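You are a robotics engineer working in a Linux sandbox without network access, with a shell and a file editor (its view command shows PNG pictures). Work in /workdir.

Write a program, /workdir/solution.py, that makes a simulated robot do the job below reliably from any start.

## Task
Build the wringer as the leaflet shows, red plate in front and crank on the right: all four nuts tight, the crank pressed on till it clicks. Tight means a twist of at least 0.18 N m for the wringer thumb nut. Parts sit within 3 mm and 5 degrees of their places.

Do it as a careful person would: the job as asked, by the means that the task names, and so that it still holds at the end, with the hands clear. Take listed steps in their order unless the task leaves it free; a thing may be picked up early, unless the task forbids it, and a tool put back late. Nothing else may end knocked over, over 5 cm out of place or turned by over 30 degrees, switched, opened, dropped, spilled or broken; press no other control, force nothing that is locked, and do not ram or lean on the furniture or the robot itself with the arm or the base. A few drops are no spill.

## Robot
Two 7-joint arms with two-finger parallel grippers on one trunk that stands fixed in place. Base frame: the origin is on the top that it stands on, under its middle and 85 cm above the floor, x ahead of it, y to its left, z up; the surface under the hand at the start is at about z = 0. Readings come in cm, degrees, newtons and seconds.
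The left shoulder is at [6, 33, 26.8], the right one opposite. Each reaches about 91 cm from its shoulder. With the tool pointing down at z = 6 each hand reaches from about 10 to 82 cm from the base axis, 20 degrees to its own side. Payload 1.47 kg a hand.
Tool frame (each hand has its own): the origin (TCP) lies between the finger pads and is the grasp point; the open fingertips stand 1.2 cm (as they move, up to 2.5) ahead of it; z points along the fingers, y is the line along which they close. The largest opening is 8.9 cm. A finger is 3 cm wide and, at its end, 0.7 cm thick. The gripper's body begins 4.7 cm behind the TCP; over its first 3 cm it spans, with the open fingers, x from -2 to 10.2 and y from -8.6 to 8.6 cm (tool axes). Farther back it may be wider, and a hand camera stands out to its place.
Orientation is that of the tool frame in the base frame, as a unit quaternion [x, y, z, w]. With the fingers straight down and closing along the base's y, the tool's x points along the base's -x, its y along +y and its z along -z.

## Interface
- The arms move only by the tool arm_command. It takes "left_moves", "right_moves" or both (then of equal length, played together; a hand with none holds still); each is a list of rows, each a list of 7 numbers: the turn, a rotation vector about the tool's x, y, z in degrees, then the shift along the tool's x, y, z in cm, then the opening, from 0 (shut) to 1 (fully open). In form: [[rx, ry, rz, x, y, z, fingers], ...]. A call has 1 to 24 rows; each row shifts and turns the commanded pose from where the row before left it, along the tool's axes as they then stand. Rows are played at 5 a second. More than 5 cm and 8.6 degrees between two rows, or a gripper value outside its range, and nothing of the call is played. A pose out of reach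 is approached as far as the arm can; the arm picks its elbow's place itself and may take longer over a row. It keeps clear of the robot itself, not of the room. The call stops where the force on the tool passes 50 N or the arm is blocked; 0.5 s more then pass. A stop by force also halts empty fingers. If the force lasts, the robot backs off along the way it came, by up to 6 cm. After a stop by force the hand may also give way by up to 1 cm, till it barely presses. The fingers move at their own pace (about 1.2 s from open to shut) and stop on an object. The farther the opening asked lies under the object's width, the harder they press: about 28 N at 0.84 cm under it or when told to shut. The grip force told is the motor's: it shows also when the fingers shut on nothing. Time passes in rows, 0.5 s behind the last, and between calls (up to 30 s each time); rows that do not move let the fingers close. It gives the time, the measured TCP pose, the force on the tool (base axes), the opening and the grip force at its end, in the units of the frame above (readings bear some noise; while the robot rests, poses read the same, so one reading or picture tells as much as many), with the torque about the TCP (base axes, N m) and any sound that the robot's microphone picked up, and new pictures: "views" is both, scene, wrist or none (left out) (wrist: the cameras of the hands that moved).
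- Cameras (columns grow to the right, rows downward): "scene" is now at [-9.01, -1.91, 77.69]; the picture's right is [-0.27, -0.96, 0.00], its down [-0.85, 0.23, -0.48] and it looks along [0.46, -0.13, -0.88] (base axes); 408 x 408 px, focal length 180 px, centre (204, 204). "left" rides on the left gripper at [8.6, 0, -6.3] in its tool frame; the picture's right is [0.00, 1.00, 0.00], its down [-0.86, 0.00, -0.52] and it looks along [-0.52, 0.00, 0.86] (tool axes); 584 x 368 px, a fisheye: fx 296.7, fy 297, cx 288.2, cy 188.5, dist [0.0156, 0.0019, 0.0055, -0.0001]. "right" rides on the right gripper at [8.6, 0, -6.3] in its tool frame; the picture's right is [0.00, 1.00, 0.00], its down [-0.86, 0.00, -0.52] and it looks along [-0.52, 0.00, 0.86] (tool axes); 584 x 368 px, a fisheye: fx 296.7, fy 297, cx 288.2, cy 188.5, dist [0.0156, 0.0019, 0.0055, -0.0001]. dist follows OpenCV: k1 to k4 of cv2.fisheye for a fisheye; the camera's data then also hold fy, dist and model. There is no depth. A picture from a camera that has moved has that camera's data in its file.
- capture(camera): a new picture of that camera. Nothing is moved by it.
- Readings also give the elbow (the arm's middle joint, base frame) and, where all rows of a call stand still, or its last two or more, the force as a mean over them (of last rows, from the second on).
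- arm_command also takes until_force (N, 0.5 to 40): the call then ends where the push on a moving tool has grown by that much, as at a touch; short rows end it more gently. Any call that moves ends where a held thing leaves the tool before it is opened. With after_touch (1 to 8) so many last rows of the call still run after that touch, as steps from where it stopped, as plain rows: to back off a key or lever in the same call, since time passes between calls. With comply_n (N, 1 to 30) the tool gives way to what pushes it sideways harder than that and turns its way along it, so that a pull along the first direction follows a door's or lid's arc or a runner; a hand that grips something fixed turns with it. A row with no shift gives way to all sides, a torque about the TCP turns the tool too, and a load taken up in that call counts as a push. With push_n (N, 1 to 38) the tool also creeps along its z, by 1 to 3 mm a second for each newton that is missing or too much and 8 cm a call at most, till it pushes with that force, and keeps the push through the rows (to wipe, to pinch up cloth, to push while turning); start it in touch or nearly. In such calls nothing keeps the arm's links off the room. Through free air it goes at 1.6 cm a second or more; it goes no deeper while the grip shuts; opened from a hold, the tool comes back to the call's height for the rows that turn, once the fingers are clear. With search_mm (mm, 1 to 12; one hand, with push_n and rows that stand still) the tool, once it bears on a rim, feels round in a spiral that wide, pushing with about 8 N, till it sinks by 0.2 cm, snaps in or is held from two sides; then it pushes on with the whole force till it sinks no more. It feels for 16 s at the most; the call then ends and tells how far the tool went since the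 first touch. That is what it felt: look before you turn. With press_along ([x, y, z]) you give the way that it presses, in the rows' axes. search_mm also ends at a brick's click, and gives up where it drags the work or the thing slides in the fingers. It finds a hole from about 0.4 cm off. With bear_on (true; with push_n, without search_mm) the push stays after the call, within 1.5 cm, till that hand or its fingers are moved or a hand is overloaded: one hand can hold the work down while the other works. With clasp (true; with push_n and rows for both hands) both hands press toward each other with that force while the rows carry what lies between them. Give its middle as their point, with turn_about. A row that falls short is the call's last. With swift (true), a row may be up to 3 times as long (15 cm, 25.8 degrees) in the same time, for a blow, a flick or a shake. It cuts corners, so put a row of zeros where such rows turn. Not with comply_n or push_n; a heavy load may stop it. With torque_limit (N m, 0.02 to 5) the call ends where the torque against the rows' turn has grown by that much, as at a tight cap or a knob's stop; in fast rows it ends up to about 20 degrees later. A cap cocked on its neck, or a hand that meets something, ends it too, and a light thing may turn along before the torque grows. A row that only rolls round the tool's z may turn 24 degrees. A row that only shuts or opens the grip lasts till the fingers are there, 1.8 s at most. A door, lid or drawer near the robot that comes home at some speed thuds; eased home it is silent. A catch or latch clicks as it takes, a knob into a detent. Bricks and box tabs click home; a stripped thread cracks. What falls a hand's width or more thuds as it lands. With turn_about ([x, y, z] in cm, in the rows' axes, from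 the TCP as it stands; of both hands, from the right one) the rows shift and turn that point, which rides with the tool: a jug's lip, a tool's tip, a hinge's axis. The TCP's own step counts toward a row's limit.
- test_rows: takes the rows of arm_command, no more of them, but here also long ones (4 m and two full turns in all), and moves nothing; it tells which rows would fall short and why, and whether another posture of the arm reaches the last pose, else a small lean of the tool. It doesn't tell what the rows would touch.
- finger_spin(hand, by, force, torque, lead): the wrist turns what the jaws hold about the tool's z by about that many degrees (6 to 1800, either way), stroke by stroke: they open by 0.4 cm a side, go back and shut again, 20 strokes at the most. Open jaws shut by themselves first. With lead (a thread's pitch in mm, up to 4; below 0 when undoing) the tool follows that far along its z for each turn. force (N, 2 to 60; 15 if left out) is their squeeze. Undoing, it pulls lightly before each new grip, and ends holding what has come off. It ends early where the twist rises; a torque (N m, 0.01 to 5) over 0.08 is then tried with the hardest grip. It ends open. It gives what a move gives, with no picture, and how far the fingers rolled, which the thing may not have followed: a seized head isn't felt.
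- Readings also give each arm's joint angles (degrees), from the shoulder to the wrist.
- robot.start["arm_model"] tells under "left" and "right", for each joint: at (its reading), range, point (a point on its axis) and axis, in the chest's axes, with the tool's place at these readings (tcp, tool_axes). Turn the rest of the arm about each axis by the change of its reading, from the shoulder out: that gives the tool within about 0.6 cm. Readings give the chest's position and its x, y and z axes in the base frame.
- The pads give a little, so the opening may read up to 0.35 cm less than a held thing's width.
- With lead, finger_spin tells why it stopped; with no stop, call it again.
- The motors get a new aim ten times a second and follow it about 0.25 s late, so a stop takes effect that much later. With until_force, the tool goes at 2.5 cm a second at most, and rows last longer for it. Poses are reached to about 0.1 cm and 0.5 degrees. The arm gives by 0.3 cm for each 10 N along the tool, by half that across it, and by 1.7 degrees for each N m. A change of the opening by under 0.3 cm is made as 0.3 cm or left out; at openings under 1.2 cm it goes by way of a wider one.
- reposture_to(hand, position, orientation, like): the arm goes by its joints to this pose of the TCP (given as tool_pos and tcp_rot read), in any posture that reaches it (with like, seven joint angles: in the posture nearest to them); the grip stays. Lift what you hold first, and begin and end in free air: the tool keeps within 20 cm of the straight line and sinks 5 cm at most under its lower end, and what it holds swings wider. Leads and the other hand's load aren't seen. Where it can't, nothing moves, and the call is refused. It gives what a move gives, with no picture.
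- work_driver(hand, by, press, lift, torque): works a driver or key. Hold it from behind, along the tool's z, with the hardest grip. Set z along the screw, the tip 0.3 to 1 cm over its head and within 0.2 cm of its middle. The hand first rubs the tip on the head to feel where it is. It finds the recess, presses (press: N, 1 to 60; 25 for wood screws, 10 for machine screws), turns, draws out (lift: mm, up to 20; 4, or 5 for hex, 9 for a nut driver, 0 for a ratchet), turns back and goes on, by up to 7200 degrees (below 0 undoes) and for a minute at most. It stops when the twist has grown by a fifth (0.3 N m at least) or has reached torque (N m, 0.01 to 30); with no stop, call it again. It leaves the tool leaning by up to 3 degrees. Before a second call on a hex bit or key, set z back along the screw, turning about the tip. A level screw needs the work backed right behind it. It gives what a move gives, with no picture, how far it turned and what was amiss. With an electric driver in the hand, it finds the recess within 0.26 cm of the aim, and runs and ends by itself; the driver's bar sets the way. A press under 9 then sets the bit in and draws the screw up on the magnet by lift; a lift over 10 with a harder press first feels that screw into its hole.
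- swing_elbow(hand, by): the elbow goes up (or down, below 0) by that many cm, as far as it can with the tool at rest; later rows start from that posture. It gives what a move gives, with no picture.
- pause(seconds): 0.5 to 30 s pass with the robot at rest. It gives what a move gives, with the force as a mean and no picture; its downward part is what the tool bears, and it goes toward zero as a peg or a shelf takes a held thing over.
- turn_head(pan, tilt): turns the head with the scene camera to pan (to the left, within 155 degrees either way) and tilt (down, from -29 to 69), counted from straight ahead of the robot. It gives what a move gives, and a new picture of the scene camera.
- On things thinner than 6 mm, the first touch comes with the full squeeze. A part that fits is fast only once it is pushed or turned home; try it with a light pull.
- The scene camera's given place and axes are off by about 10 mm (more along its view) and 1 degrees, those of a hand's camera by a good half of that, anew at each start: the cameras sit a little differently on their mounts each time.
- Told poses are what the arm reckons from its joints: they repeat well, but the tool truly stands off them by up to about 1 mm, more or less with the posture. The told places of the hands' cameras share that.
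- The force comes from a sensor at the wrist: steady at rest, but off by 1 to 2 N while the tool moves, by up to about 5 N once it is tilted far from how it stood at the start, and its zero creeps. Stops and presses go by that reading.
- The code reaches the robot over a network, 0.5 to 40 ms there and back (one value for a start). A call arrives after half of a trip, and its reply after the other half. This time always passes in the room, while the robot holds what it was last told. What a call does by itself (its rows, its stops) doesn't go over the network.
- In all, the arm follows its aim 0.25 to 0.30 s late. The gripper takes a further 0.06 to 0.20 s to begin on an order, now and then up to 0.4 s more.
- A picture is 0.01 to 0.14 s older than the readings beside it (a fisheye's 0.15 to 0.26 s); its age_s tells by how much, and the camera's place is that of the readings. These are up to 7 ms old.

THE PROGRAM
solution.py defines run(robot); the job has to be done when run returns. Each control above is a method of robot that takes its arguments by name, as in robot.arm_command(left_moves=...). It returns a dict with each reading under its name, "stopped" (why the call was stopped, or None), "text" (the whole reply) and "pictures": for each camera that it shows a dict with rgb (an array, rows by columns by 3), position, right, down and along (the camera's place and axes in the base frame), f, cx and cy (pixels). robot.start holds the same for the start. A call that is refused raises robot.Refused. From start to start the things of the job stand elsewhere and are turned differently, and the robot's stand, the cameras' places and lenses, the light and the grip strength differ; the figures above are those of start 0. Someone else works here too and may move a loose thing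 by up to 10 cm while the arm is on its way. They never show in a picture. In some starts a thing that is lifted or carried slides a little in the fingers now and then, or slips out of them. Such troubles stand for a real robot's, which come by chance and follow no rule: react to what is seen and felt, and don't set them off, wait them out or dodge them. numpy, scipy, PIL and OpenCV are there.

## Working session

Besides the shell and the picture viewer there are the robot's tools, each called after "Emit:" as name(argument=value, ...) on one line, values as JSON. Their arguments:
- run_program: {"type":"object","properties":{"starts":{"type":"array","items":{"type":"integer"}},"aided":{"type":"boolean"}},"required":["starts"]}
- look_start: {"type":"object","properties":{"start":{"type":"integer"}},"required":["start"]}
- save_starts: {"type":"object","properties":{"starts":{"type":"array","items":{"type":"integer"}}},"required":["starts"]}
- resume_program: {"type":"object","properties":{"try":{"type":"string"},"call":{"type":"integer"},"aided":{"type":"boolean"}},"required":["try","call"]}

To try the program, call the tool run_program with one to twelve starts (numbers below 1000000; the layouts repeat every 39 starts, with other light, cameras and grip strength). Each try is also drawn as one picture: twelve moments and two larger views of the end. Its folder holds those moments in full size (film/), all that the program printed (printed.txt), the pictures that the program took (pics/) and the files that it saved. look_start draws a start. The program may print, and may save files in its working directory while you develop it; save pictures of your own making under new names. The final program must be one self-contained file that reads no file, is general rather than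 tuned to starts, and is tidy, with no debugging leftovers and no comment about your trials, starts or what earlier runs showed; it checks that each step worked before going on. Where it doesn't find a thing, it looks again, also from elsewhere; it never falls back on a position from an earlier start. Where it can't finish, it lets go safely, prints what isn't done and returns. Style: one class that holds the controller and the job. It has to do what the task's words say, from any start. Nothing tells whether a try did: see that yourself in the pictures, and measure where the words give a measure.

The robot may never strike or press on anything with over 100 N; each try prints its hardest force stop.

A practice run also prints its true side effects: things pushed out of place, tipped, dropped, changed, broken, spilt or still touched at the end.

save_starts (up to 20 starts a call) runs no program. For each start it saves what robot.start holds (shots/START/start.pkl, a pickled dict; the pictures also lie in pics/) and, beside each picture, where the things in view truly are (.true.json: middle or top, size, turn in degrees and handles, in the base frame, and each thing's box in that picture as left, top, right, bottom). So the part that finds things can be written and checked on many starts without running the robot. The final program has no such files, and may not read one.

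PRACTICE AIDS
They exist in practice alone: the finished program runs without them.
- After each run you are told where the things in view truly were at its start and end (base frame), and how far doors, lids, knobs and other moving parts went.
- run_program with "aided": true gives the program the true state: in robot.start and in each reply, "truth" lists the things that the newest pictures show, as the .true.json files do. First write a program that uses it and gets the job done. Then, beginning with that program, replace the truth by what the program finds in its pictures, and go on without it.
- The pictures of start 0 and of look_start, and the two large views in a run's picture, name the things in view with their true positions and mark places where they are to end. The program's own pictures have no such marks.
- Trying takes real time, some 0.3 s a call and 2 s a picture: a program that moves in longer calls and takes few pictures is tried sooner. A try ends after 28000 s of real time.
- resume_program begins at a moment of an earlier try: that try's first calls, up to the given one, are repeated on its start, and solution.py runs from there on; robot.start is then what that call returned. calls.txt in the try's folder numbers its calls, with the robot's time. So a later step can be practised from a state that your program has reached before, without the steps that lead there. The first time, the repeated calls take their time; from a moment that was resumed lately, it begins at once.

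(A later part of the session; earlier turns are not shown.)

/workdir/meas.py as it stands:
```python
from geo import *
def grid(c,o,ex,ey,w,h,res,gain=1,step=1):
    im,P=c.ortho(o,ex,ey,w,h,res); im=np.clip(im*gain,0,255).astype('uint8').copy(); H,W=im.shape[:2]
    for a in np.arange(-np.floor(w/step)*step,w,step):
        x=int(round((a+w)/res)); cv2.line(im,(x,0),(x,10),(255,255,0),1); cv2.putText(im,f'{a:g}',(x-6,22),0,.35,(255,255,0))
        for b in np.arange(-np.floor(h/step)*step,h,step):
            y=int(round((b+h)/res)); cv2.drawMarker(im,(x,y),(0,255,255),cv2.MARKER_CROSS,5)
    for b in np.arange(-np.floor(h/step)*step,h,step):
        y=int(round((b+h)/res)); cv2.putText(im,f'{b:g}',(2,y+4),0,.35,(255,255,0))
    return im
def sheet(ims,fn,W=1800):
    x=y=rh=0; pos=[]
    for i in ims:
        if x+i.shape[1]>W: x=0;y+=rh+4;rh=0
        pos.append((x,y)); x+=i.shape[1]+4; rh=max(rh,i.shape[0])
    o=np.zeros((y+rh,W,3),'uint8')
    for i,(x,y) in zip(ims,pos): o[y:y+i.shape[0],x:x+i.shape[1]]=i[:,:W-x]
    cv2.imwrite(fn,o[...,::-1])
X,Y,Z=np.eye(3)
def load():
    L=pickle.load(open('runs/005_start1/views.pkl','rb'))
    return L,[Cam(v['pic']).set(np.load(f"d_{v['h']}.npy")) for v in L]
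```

View /workdir/v/a.png

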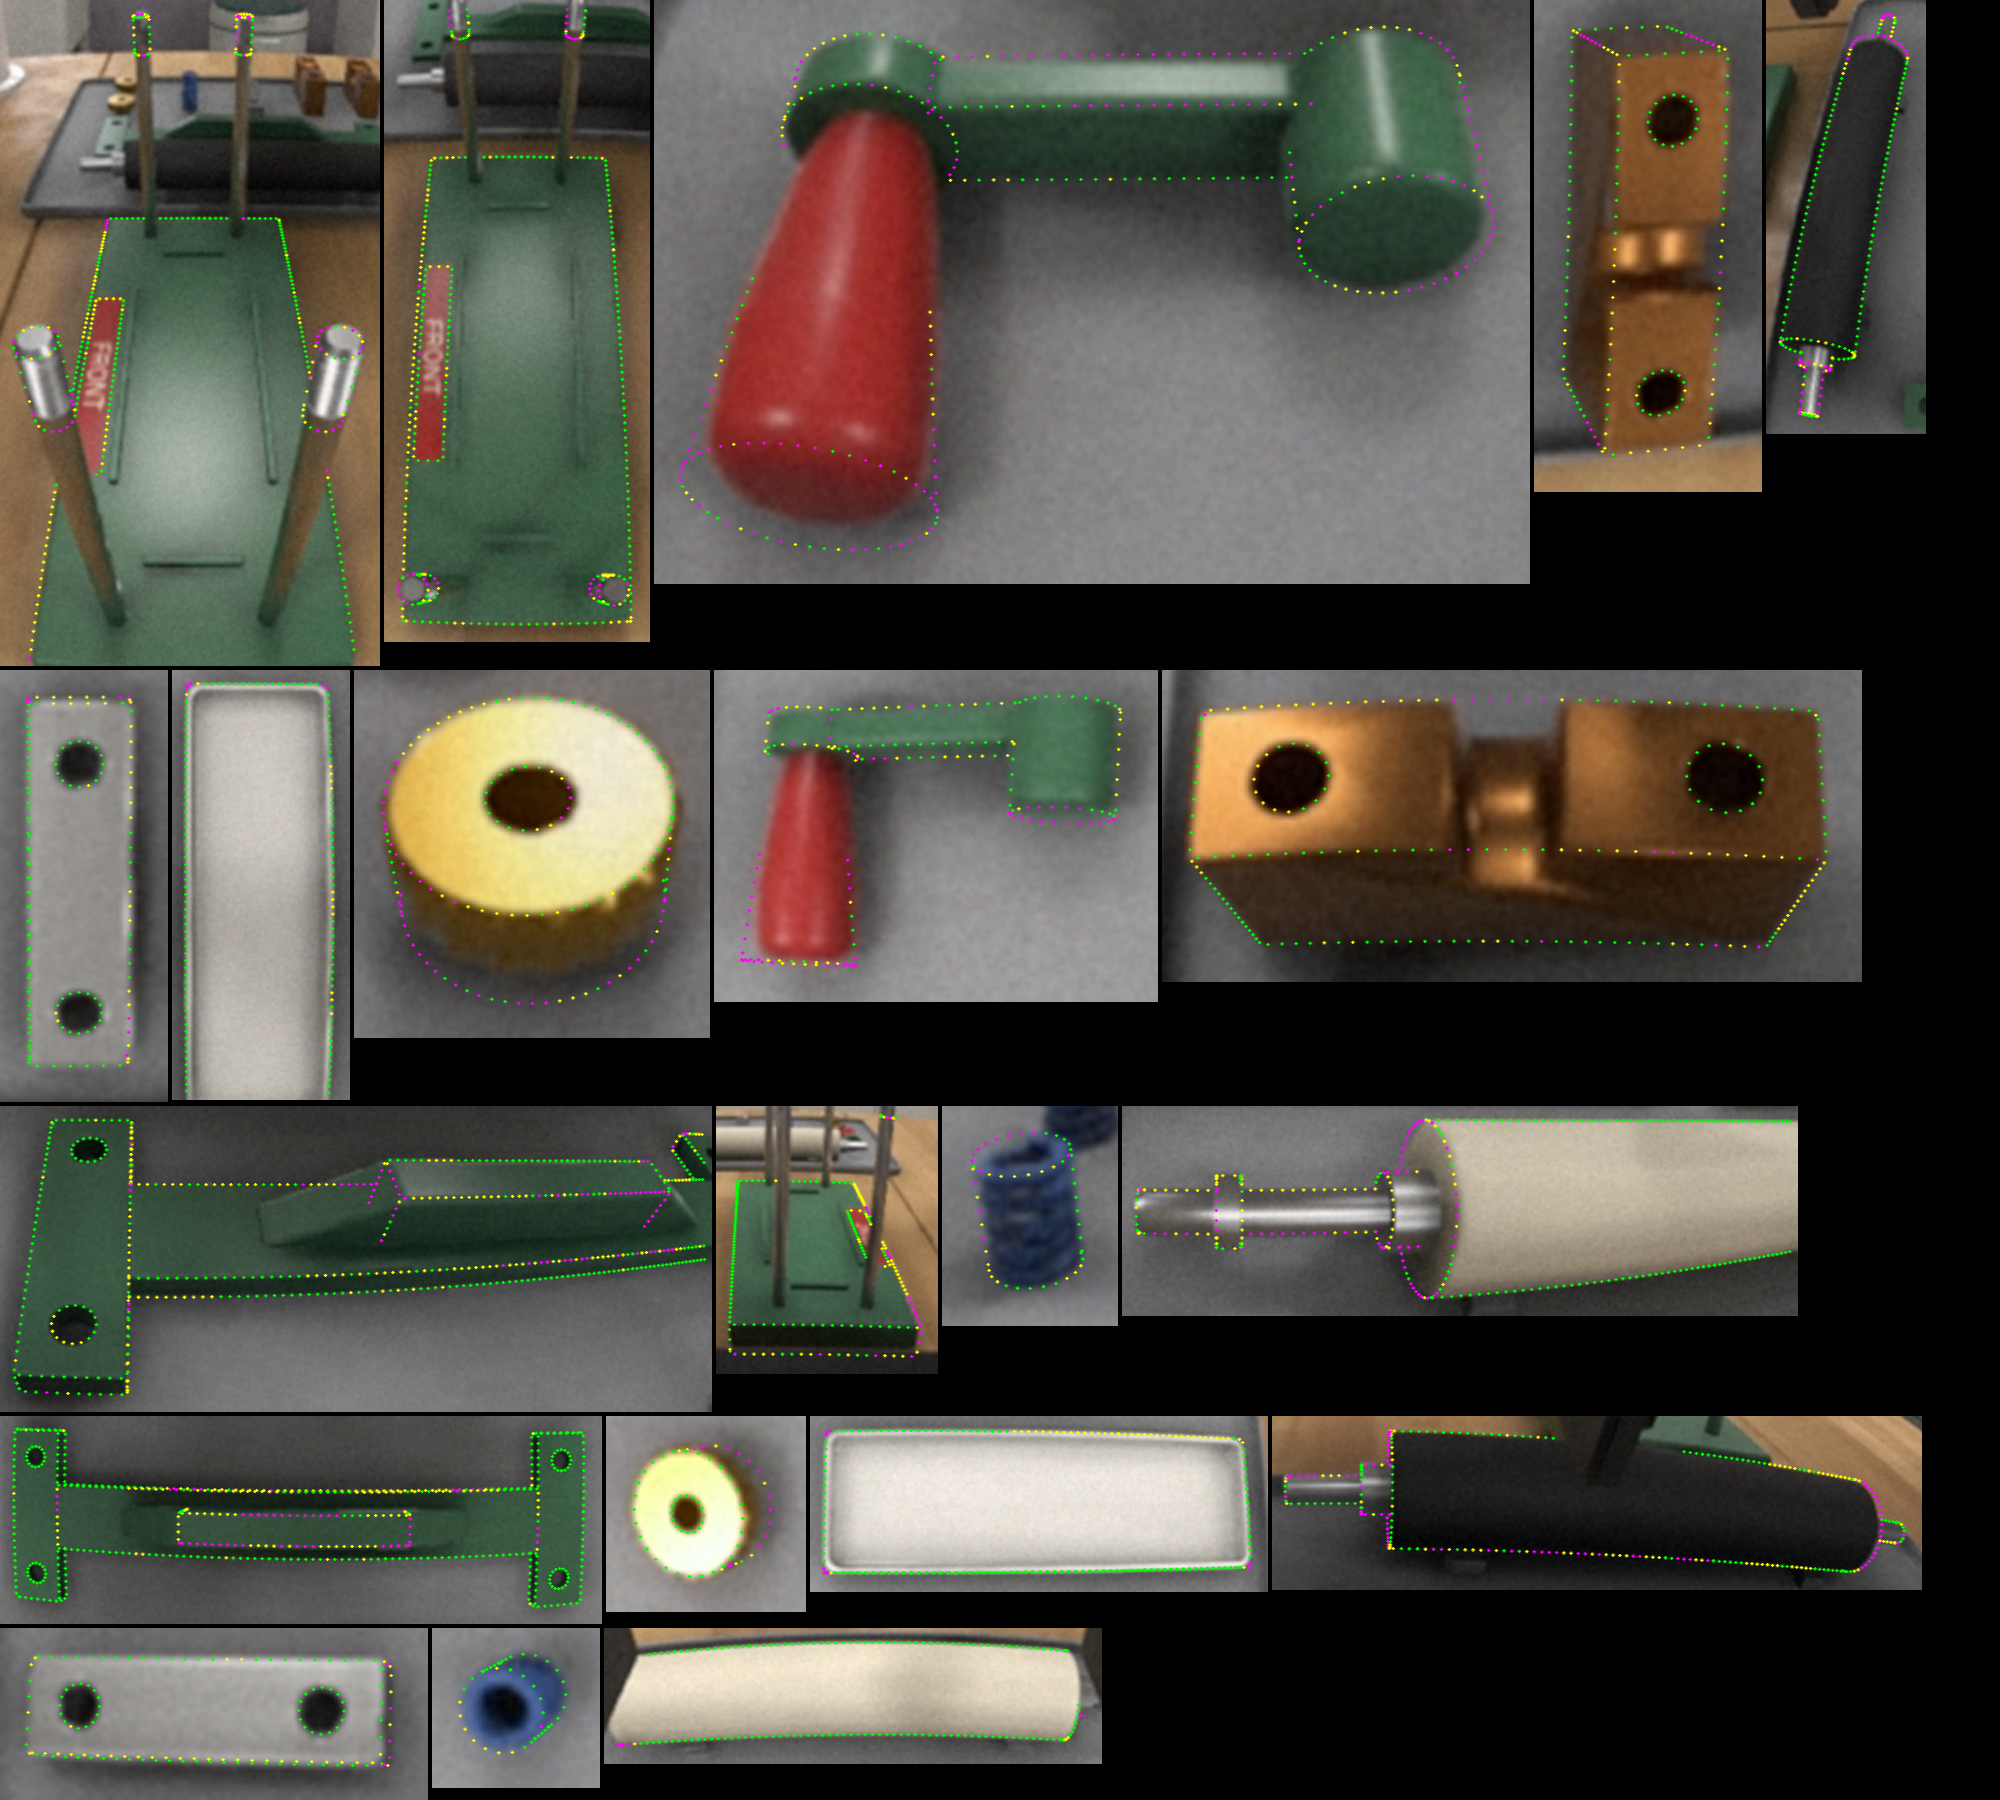

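```bash
cd /workdir && ls -la && ls src runs && cat src/a_head.py
```

```text
total 108
drwxr-xr-x  8 agent agent 4096 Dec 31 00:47 .
drwxr-xr-x 22 root  root  4096 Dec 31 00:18 ..
-rw-r--r--  1 agent agent 1783 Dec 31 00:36 ba1.py
-rw-r--r--  1 agent agent 2385 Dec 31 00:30 base.py
-rw-r--r--  1 agent agent 1963 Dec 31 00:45 col.py
-rw-r--r--  1 agent agent  176 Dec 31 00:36 d_left.npy
-rw-r--r--  1 agent agent  176 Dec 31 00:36 d_right.npy
-rw-r--r--  1 agent agent 1424 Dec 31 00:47 dev.py
-rw-r--r--  1 agent agent 1031 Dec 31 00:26 e1.py
-rw-r--r--  1 agent agent 1560 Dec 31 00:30 e2.py
-rw-r--r--  1 agent agent 2081 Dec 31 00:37 e3.py
-rw-r--r--  1 agent agent 1394 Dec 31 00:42 e4.py
-rw-r--r--  1 agent agent 2757 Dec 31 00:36 geo.py
-rw-r--r--  1 agent agent  400 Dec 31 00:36 m1.py
-rw-r--r--  1 agent agent  323 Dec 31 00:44 m2.py
-rw-r--r--  1 agent agent 1125 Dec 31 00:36 meas.py
drwxr-xr-x  2 agent agent 4096 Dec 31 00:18 pics
drwxr-xr-x  7 agent agent 4096 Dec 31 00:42 runs
drwxr-xr-x 42 agent agent 4096 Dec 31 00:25 shots
-rw-r--r--  1 agent agent  511 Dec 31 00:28 show.py
-rw-r--r--  1 agent agent 3779 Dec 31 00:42 solution.py
drwxr-xr-x  2 agent agent 4096 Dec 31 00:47 src
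drwxr-xr-x  3 agent agent 4096 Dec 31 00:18 start0
-rw-r--r--  1 agent agent  724 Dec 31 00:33 sv.py
-rw-r--r--  1 agent agent 1284 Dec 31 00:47 t1.py
-rw-r--r--  1 agent agent  771 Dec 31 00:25 tab.py
drwxr-xr-x  2 agent agent 4096 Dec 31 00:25 v
runs:
002_start1
004_start1
005_start1
006_start1
007_start1

src:
a_head.py
b_vision.py
"""Builds the table wringer with two arms. Lengths are in cm, angles in degrees, forces in N."""
from types import SimpleNamespace

import cv2
import numpy as np
from scipy.ndimage import gaussian_filter1d, maximum_filter
from scipy.optimize import least_squares
from scipy.spatial.transform import Rotation

X, Y, Z = np.eye(3)
HANDS = ("left", "right")
SIDE = {"left": 1, "right": -1}
OTHER = {"left": "right", "right": "left"}


def frame(at=(0, 0, 0), x=0, y=0, z=0):
    """A pose: turned about x, then y, then z, and put at a point."""
    pose = np.eye(4)
    pose[:3, :3] = Rotation.from_euler("xyz", [x, y, z], degrees=True).as_matrix()
    pose[:3, 3] = at
    return pose


def inverse(pose):
    return np.linalg.inv(pose)


def carried(pose, points):
    return np.asarray(points, float) @ pose[:3, :3].T + pose[:3, 3]


def turn(rotvec):
    return Rotation.from_rotvec(rotvec, degrees=True).as_matrix()


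def turn_between(a, b):
    """The rotation vector, in base axes, that takes pose a to pose b."""
    return Rotation.from_matrix(b[:3, :3] @ a[:3, :3].T).as_rotvec(degrees=True)


def heading(vector):
    return np.degrees(np.arctan2(vector[1], vector[0]))


def ramp(value, low, high):
    return np.clip((value - low) / (high - low), 0, 1)


def box(at, size, tint=None):
    """A solid of a shape. Only solids with a tint are looked for in pictures."""
    return SimpleNamespace(round=False, pose=frame(at), half=np.array(size) / 2, tint=tint)


def rod(at, radius, length, tint=None, along_y=False, taper=0.0):
    return SimpleNamespace(round=True, pose=frame(at, x=90 * along_y), tint=tint, taper=taper,
                           half=np.array([radius, radius, length / 2]))


def shape(solids, holes=(), bore=0.46):
    return SimpleNamespace(solids=solids, holes=np.array(holes, float).reshape(-1, 3), bore=bore)


def roller(tint, drive):
    solids = [rod((0, 0, 0), 1.9, 19, tint, True), rod((0, 0, 0), 0.8, 20.8, "metal", True),
              rod((0, -drive / 2, 0), 0.45, 25.6 + drive, "metal", True)]
    return shape(solids + [rod((0, -13.65, 0), 0.75, 0.5, "metal", True)] * (drive > 0))


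# Every part is described as it sits in the finished wringer: x to the back, y to the left, z up.
POST_X, POST_Y, POST_TOP = 2.6, 11.5, 15.6
POSTS = [(x, y) for x in (-POST_X, POST_X) for y in (-POST_Y, POST_Y)]
SHAPES = {
    "bed": shape([box((0, 0, 1), (11, 27, 2), "green"), box((-4.45, 0, 2), (1.5, 11, 0.08), "red")]
                 + [rod((x, y, 7.75), 0.4, 11.5) for x, y in POSTS]
                 + [rod((x, y, 14.5), 0.4, 2.0, "metal") for x, y in POSTS]),
    "pan": shape([box((0, 0, 0.55), (5.6, 18, 1.1), "white")]),
    "block": shape([box((0, 0, 1.95), (7.6, 2, 3.9), "copper")], [(-2.6, 0, 3.9), (2.6, 0, 3.9)]),
    "black roller": roller("black", 0),
    "cream roller": roller("cream", 2.7),
    "plate": shape([box((0, 0, 0.5), (7.6, 2, 1), "steel")], [(-2.6, 0, 1), (2.6, 0, 1)]),
    "spring": shape([rod((0, 0, 1.07), 0.82, 2.1, "blue")], [(0, 0, 2.08)], 0.5),
    "bridge": shape([box((0, y, 0.4), (7.6, 2.2, 0.8), "green") for y in (-POST_Y, POST_Y)]
                    + [box((0, 0, 0.38), (2.8, 21, 0.76), "green"), box((0, 0, 1.5), (1.2, 9, 1.8), "green")],
                    [(x, y, 0.8) for x, y in POSTS]),
    "nut": shape([rod((0, 0, 0.7), 1.32, 1.4, "brass")], [(0, 0, 1.4)], 0.39),
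    "crank": shape([rod((0, -1.1, 0), 1.08, 2.2, "green", True), box((0, -0.4, -3), (1.3, 0.8, 4.4), "green"),
                    rod((0, -0.4, -6), 1.05, 0.8, "green", True),
                    rod((0, -3.05, -6), 0.98, 4.5, "red", True, 0.28)]),
}
TRAY_FLOOR = 0.4
```

```bash
cd /workdir && cat src/b_vision.py && cat dev.py && cat base.py
```

```text
    # ---------------------------------------------------------------- pictures

    def make_view(self, hand, picture, tool, gap):
        told = frame(picture["position"])
        axes = np.array([picture["right"], picture["down"], picture["along"]], float).T
        told[:3, :3] = Rotation.from_matrix(axes).as_matrix()
        view = SimpleNamespace(
            hand=hand, told=told, tool=tool, fingers=self.finger_solids(tool, gap), tints={},
            focal=np.array([picture["f"], picture["fy"]]), centre=np.array([picture["cx"], picture["cy"]]),
            lens=np.array(picture["dist"]), raw=np.asarray(picture["rgb"], np.float32))
        if hand not in self.balance:
            self.balance[hand] = self.grey_balance(view.raw)
        view.image = view.raw * self.balance[hand]
        view.size = np.array(view.raw.shape[1::-1])
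        self.mount_view(view, self.mount[hand])
        return view

    @staticmethod
    def mount_view(view, mount):
        """Corrects the told camera pose by a turn and a shift on its mount and a lift."""
        view.axes = view.told[:3, :3] @ turn(mount[:3])
        view.eye = carried(view.told, mount[3:6]) + mount[6] * Z

    @staticmethod
    def grey_balance(image):
        """Channel gains that make the commonest dull colour beside the wood (the tray) grey."""
        rgb = cv2.blur(image, (7, 7)).reshape(-1, 3) + 5
        rgb = rgb[(rgb.min(1) > 50) & (rgb.max(1) < 240)]
        chroma = np.log(rgb[:, :2] / rgb[:, 1:])

        def commonest(values):
            counts, us, vs = np.histogram2d(*values.T, bins=80, range=[[-0.8, 0.8]] * 2)
            i, j = np.unravel_index(cv2.GaussianBlur(counts, (0, 0), 1).argmax(), counts.shape)
            return np.array([us[i], vs[j]]) + 0.01

        first = commonest(chroma)
        apart = np.abs(chroma - first).sum(1) > 0.3
        second = commonest(chroma[apart & (chroma[:, 0] > -0.2)])
        a, b = min(first, second, key=lambda c: np.abs(c).sum())
        gains = np.exp([-a, 0, b])
        return (gains / gains.mean()).astype(np.float32)

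    @staticmethod
    def project(view, points):
        q = (np.asarray(points, float) - view.eye) @ view.axes
        off = np.hypot(q[..., 0], q[..., 1]) + 1e-12
        angle = np.arctan2(off, q[..., 2])
        bent = angle * np.polyval([*view.lens[::-1], 1], angle ** 2)
        return q[..., :2] * (bent / off)[..., None] * view.focal + view.centre

    @staticmethod
    def in_picture(view, pixels, margin=3):
        return ((pixels >= margin) & (pixels <= view.size - 1 - margin)).all(-1)

    @staticmethod
    def sample(image, pixels):
        pixels = pixels.astype(np.float32)
        return cv2.remap(image, pixels[..., 0], pixels[..., 1], cv2.INTER_LINEAR, borderMode=cv2.BORDER_REPLICATE)

    @staticmethod
    def tint_map(view, tint):
        """How much each pixel looks like a material, from 0 to 1."""
        if tint not in view.tints:
            rgb = cv2.GaussianBlur(view.image, (0, 0), 1.0) + 5
            a, b = np.log(rgb[..., 0] / rgb[..., 1]), np.log(rgb[..., 1] / rgb[..., 2])
            level = rgb.mean(2)
            light = np.log(level / np.median(level[view.size[1] // 4:, view.size[0] // 4:-view.size[0] // 4]))
            dull = ramp(np.abs(a) + np.abs(b), 0.4, 0.25)
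            glare = ramp(view.raw.max(2), 235, 252)
            view.tints[tint] = {
                "green": lambda: ramp(a, -0.08, -0.2) * ramp(b, -0.1, 0.02),
                "blue": lambda: ramp(b, -0.15, -0.3),
                "red": lambda: ramp(a - b, 0.15, 0.35) * ramp(a, 0.25, 0.4),
                "copper": lambda: np.maximum(ramp(a, 0.2, 0.33) * ramp(b, 0.25, 0.4), glare * ramp(b, 0.15, 0.3)),
                "brass": lambda: np.maximum(ramp(b - a, 0.25, 0.4) * ramp(a, -0.1, 0), glare),
                "steel": lambda: np.maximum(dull, glare),
                "black": lambda: dull * ramp(light, -0.2, -0.5),
                "white": lambda: dull * ramp(light, 0.1, 0.35),
                "cream": lambda: dull * ramp(light, 0.05, 0.3),
            }[tint]().astype(np.float32)
        return view.tints[tint]

    # ---------------------------------------------------------------- shapes in pictures

    @staticmethod
    def tip_reach(gap):
        """How far the fingertips stand ahead of the TCP at this opening."""
        return 2.53 - 0.024 * (gap - 1.7) ** 2

    def finger_solids(self, tool, gap):
        tip = self.tip_reach(gap)
        pieces = ((3.0, 0.7, 0.0, 1.2), (3.0, 1.4, 1.2, 3.6), (2.8, 2.6, 3.6, 4.8), (2.0, 4.2, 4.8, 8.0))
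        return [(tool, box((0, side * (gap + thick) / 2, tip - (near + far) / 2), (width, thick, far - near)))
                for side in (-1, 1) for width, thick, near, far in pieces]

    @staticmethod
    def solids_of(things):
        return [(thing.pose, solid) for thing in things for solid in SHAPES[thing.name].solids]

    @staticmethod
    def hidden(eye, points, solids, grow):
        """Which of the points lie behind or within the solids, each grown by a margin."""
        out = np.zeros(len(points), bool)
        for pose, solid in solids:
            local = inverse(pose @ solid.pose)
            start, half = carried(local, eye), np.maximum(solid.half + grow, 1e-3)
            way = carried(local, points) - start
            way[np.abs(way) < 1e-9] = 1e-9
            ends = np.stack([(-half - start) / way, (half - start) / way])
            enter, leave = ends.min(0), ends.max(0)
            if solid.round:
                square = (way[:, :2] ** 2).sum(1)
                middle = -(way[:, :2] @ start[:2]) / square
                room = middle ** 2 - (start[:2] @ start[:2] - half[0] ** 2) / square
                chord = np.where(room > 0, np.sqrt(np.abs(room)), -1e9)
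                enter[:, 0], leave[:, 0] = middle - chord, middle + chord
            out |= np.maximum(enter.max(1), 0) < np.minimum(leave.min(1), 1)
        return out

    @staticmethod
    def outline(name, eye, step):
        """Points along a shape's edges as seen from the eye (its own frame), their directions, and
        a label: the number of the solid, or -1 on a hole's rim."""
        points, tangents, labels = [], [], []

        def line(pose, a, b, label):
            count = max(2, int(np.linalg.norm(b - a) / step))
            points.append(carried(pose, a + np.outer((np.arange(count) + 0.5) / count, b - a)))
            tangents.append(np.tile(pose[:3, :3] @ (b - a) / np.linalg.norm(b - a), (count, 1)))
            labels.append(np.full(count, label))

        def ring(pose, height, radius, label):
            angle = np.linspace(0, 2 * np.pi, max(16, int(7 * radius / step)), endpoint=False)
            spokes = np.outer(np.cos(angle), X) + np.outer(np.sin(angle), Y)
            points.append(carried(pose, radius * spokes + height * Z))
            tangents.append(np.cross(Z, spokes) @ pose[:3, :3].T)
            labels.append(np.full(len(angle), label))

        part = SHAPES[name]
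        for label, solid in enumerate(part.solids):
            half = solid.half
            if solid.tint and solid.round:
                seen_from = carried(inverse(solid.pose), eye)
                graze = np.arccos(min(1, half[0] / np.hypot(*seen_from[:2])))
                low, high = half[0] - solid.taper, half[0] + solid.taper
                for angle in np.arctan2(seen_from[1], seen_from[0]) + np.array([-graze, graze]):
                    spoke = np.cos(angle) * X + np.sin(angle) * Y
                    line(solid.pose, low * spoke - half[2] * Z, high * spoke + half[2] * Z, label)
                ring(solid.pose, -half[2], low, label)
                ring(solid.pose, half[2], high, label)
            elif solid.tint:
                for axis in np.flatnonzero(half > 0.2):
                    for u, v in ((-1, -1), (-1, 1), (1, -1), (1, 1)):
                        corner = half * np.roll([1, u, v], axis)
                        line(solid.pose, corner * np.roll([-1, 1, 1], axis), corner, label)
        for hole in part.holes:
            ring(frame(hole), 0, part.bore, -1)
        return np.concatenate(points), np.concatenate(tangents), np.concatenate(labels)

    def visible_outline(self, view, name, pose, around):
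        eye = carried(inverse(pose), view.eye)
        step = 3.5 * np.linalg.norm(eye) / view.focal[0]
        local, tangents, labels = self.outline(name, eye, step)
        points = carried(pose, local)
        own = [(pose, solid) for solid in SHAPES[name].solids]
        keep = self.in_picture(view, self.project(view, points))
        keep &= ~self.hidden(view.eye, points, own, -0.03)
        keep &= ~self.hidden(view.eye, points, view.fingers, 0.12)
        keep &= ~self.hidden(view.eye, points, self.solids_of(around), -0.03)
        return local[keep], tangents[keep], labels[keep]

    def edge_profiles(self, view, pixels, along, is_hole, reach):
        """The contrast across each outline point, at half-pixel offsets. Changes of hue count more
        than changes of light, and a hole's rim has to be dark inside."""
        across = along[:, ::-1] * [-1, 1]
        offsets = np.arange(-reach - 3, reach + 3.1, 0.5)
        grid = pixels[:, None] + offsets[:, None] * across[:, None]
        colours = sum(self.sample(view.image, grid + s * along[:, None]) for s in (-1.1, 0, 1.1)) / 3
        slope = gaussian_filter1d(colours, 1.6, axis=1, order=1) * 2
        base = gaussian_filter1d(colours, 3, axis=1) + 10
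        base /= np.linalg.norm(base, axis=2, keepdims=True)
        light = (slope * base).sum(2)
        hue = (slope ** 2).sum(2) - light ** 2
        contrast = np.where(is_hole[:, None], np.maximum(light, 0), np.sqrt(light ** 2 + 4 * np.abs(hue)))
        contrast /= np.linalg.norm(colours, axis=2).mean(1, keepdims=True) + 40
        left, middle, right = contrast[:, 4:-6], contrast[:, 5:-5], contrast[:, 6:-4]
        peak = (middle >= left) & (middle > right)
        where = offsets[5:-5] + 0.25 * (right - left) / np.maximum(2 * middle - left - right, 1e-9) * peak
        return across, where, middle * peak

    def fit(self, view, name, start, spread, around=(), reach=5.0, axes=np.eye(3), pivot=None):
        """Moves a shape from a start pose till its outline lies on the picture's edges. The spread
        tells how far it may shift along and turn about the given axes."""
        pivot = start[:3, 3] if pivot is None else pivot
        spread = np.array(spread, float)

        def moved(change):
            pose = start.copy()
            spin = turn(axes @ change[3:])
            pose[:3, :3] = spin @ start[:3, :3]
            pose[:3, 3] = pivot + spin @ (start[:3, 3] - pivot) + axes @ change[:3]
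            return pose

        change = np.zeros(6)
        found = SimpleNamespace(name=name, pose=start, change=change, edges=0.0, holes=0.0, tint=0.0, count=0)
        for width in (reach, max(2.5, reach / 2), 2.5, 2.0):
            pose = moved(change)
            local, tangents, labels = self.visible_outline(view, name, pose, around)
            if len(local) < 8:
                return found
            pixels = self.project(view, carried(pose, local))
            along = self.project(view, carried(pose, local + 0.01 * tangents)) - pixels
            along /= np.linalg.norm(along, axis=1, keepdims=True) + 1e-12
            across, where, strength = self.edge_profiles(view, pixels, along, labels < 0, np.ceil(width))
            slopes = np.stack([((self.project(view, carried(moved(change + 0.01 * e), local)) - pixels)
                                * across).sum(1) / 0.01 for e in np.eye(6)], 1)
            step, rows = np.zeros(6), np.arange(len(local))
            for trust in width * np.array([0.7, 0.5, 0.35, 0.25, 0.25]):
                miss = where - (slopes @ step)[:, None]
                best = (np.sqrt(strength) * np.exp(-0.25 * (miss / trust) ** 2)).argmax(1)
                miss, sharp = miss[rows, best], strength[rows, best]
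                weight = ramp(sharp, 0.01, 0.06) * np.where(labels < 0, 4, 1) / (1 + (miss / trust) ** 2) ** 2
                normal = slopes.T @ (slopes * weight[:, None]) + np.diag(spread ** -2)
                step += np.linalg.solve(normal, slopes.T @ (weight * miss) - (change + step) / spread ** 2)
            change = change + step
        met = (np.abs(miss) < 1.2) & (sharp > 0.02)
        found.pose, found.change, found.count = moved(change), change, len(local)
        found.edges = met.mean()
        found.holes = met[labels < 0].mean() if (labels < 0).any() else 0.0
        found.tint = self.tint_share(view, name, found.pose, around)
        found.debug = (pixels, across, miss + 0 * sharp, sharp, labels, local)
        return found

    def tint_share(self, view, name, pose, around):
        """The share of a shape's picture that has the colour it should have (of its worst colour)."""
        spots = np.stack(np.meshgrid(*[np.linspace(-0.65, 0.65, 4)] * 3), -1).reshape(-1, 3)
        values = {}
        for solid in SHAPES[name].solids:
            if solid.tint not in (None, "metal"):
                points = carried(pose @ solid.pose, spots * solid.half)
                pixels = self.project(view, points)
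                keep = self.in_picture(view, pixels)
                keep &= ~self.hidden(view.eye, points, view.fingers + self.solids_of(around), 0.05)
                if keep.any():
                    seen = self.sample(self.tint_map(view, solid.tint), pixels[keep][None])[0]
                    values.setdefault(solid.tint, []).extend(seen)
        return min((np.mean(v) for v in values.values()), default=0.0)
# offline helpers
import numpy as np, cv2, pickle, glob, importlib, types, sys
np.set_printoptions(precision=3,suppress=True,linewidth=200)
def build(files=None):
    import os
    fs=sorted(glob.glob('/workdir/src/*.py'))
    src=''
    for f in fs:
        if f.endswith('b_vision.py') and not any(x.endswith('a_init.py') for x in fs): src+='\n\nclass WringerBuilder:\n'
        src+=open(f).read()
    return src
def module():
    m=types.ModuleType('sol'); exec(compile(build(),'sol','exec'),m.__dict__); return m
def blank(m):
    w=m.WringerBuilder.__new__(m.WringerBuilder); w.balance={}; w.mount={h:np.zeros(7) for h in m.HANDS}; w.things=[]; w.built=[]; return w
def draw(view,fits,sc=3,crop=None,gain=1.0):
    im=cv2.resize(np.clip(view.image*gain,0,255).astype('uint8'),None,fx=sc,fy=sc,interpolation=cv2.INTER_CUBIC)
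    allp=[]
    for f in fits:
        if not hasattr(f,'debug'): continue
        px,ac,miss,sharp,lab,_=f.debug; allp.append(px)
        for p,m,s in zip(px,miss,sharp):
            c=(0,255,0) if abs(m)<.5 and s>.02 else (255,255,0) if abs(m)<1.2 and s>.02 else (255,0,255)
            cv2.circle(im,tuple(int(v*8) for v in (p+.5)*sc-.5),8,c,-1,cv2.LINE_AA,3)
    if crop and allp:
        p=np.concatenate(allp); a=np.maximum(p.min(0)-crop,0).astype(int)*sc; b=(p.max(0)+crop).astype(int)*sc; im=im[a[1]:b[1],a[0]:b[0]]
    return np.ascontiguousarray(im[::-1,::-1])
from meas import sheet
import numpy as np, cv2, pickle, time
from scipy.spatial.transform import Rotation as Rot
DOWN = np.array([[-1.,0,0],[0,1,0],[0,0,-1]])
def rz(a): return Rot.from_euler('z',a,degrees=True).as_matrix()
def ry(a): return Rot.from_euler('y',a,degrees=True).as_matrix()
def rx(a): return Rot.from_euler('x',a,degrees=True).as_matrix()
class B:
    def __init__(s, robot):
        s.r=robot; s.st=robot.start; s.n=0
        s.grip={h:min(1,s.st[h+'_finger_gap']/8.88) for h in('left','right')}
    def pose(s,h):
        return np.array(s.st[h+'_tool_pos'],float), Rot.from_quat(s.st[h+'_tcp_rot']).as_matrix()
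    def rows(s,p0,R0,p,R,g,step=4.5,ang=8):
        rv=Rot.from_matrix(R0.T@R).as_rotvec(degrees=True)
        n=max(1,int(np.ceil(max(np.linalg.norm(p-p0)/step,np.linalg.norm(rv)/ang))))
        out=[];Rc=R0
        for i in range(n):
            out.append([*(rv/n),*(Rc.T@(p-p0)/n),g])
            Rc=Rc@Rot.from_rotvec(rv/n,degrees=True).as_matrix()
        return [[float(v) for v in r] for r in out]
    def go(s,h,p,R=None,g=None,step=4.5,**k):
        p0,R0=s.pose(h)
        if R is None:R=R0
        if g is not None:s.grip[h]=g
        rows=s.rows(p0,R0,np.array(p,float),R,s.grip[h],step)
        for i in range(0,len(rows),24):
            s.st=s.r.arm_command(**{h+'_moves':rows[i:i+24]},**k)
            if s.st['stopped']: print('stopped',s.st['stopped']);break
        q,Q=s.pose(h)
        if getattr(s,'verbose',0) or np.abs(q-p).max()>.3: print(h,'err',np.round(q-p,2),np.round(Rot.from_matrix(Q@R.T).as_rotvec(degrees=True),2),s.st[h+'_joint angles'],s.st['time'])
        return s.st
    def cap(s,c,name=None):
        r=s.r.capture(camera=c)
        return r['pictures'][c]
    def look(s,h,tgt,d,yaw,tilt,low=10,via=None):
        R=rz(yaw)@ry(-tilt)@DOWN
        a=np.radians(31.3-low)
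        dirv=R@np.array([-np.sin(a),0,np.cos(a)])
        p=np.array(tgt,float)-d*dirv-R@np.array([8.6,0,-6.3])
        if via:
            q,_=s.pose(h); s.go(h,[q[0],q[1],max(via,q[2])]); s.go(h,[p[0],p[1],max(via,p[2])],R)
        s.go(h,p,R)
        return s.shot(h)
    def shot(s,h):
        s.st=s.r.pause(seconds=0.5)
        pic=s.cap(h); p,R=s.pose(h)
        s.log=getattr(s,'log',[]); s.log.append(dict(h=h,pic=pic,p=p,R=R,gap=s.st[h+'_finger_gap'],j=s.st[h+'_joint angles']))
        return pic
    def dump(s): pickle.dump(s.log,open('views.pkl','wb'))
```

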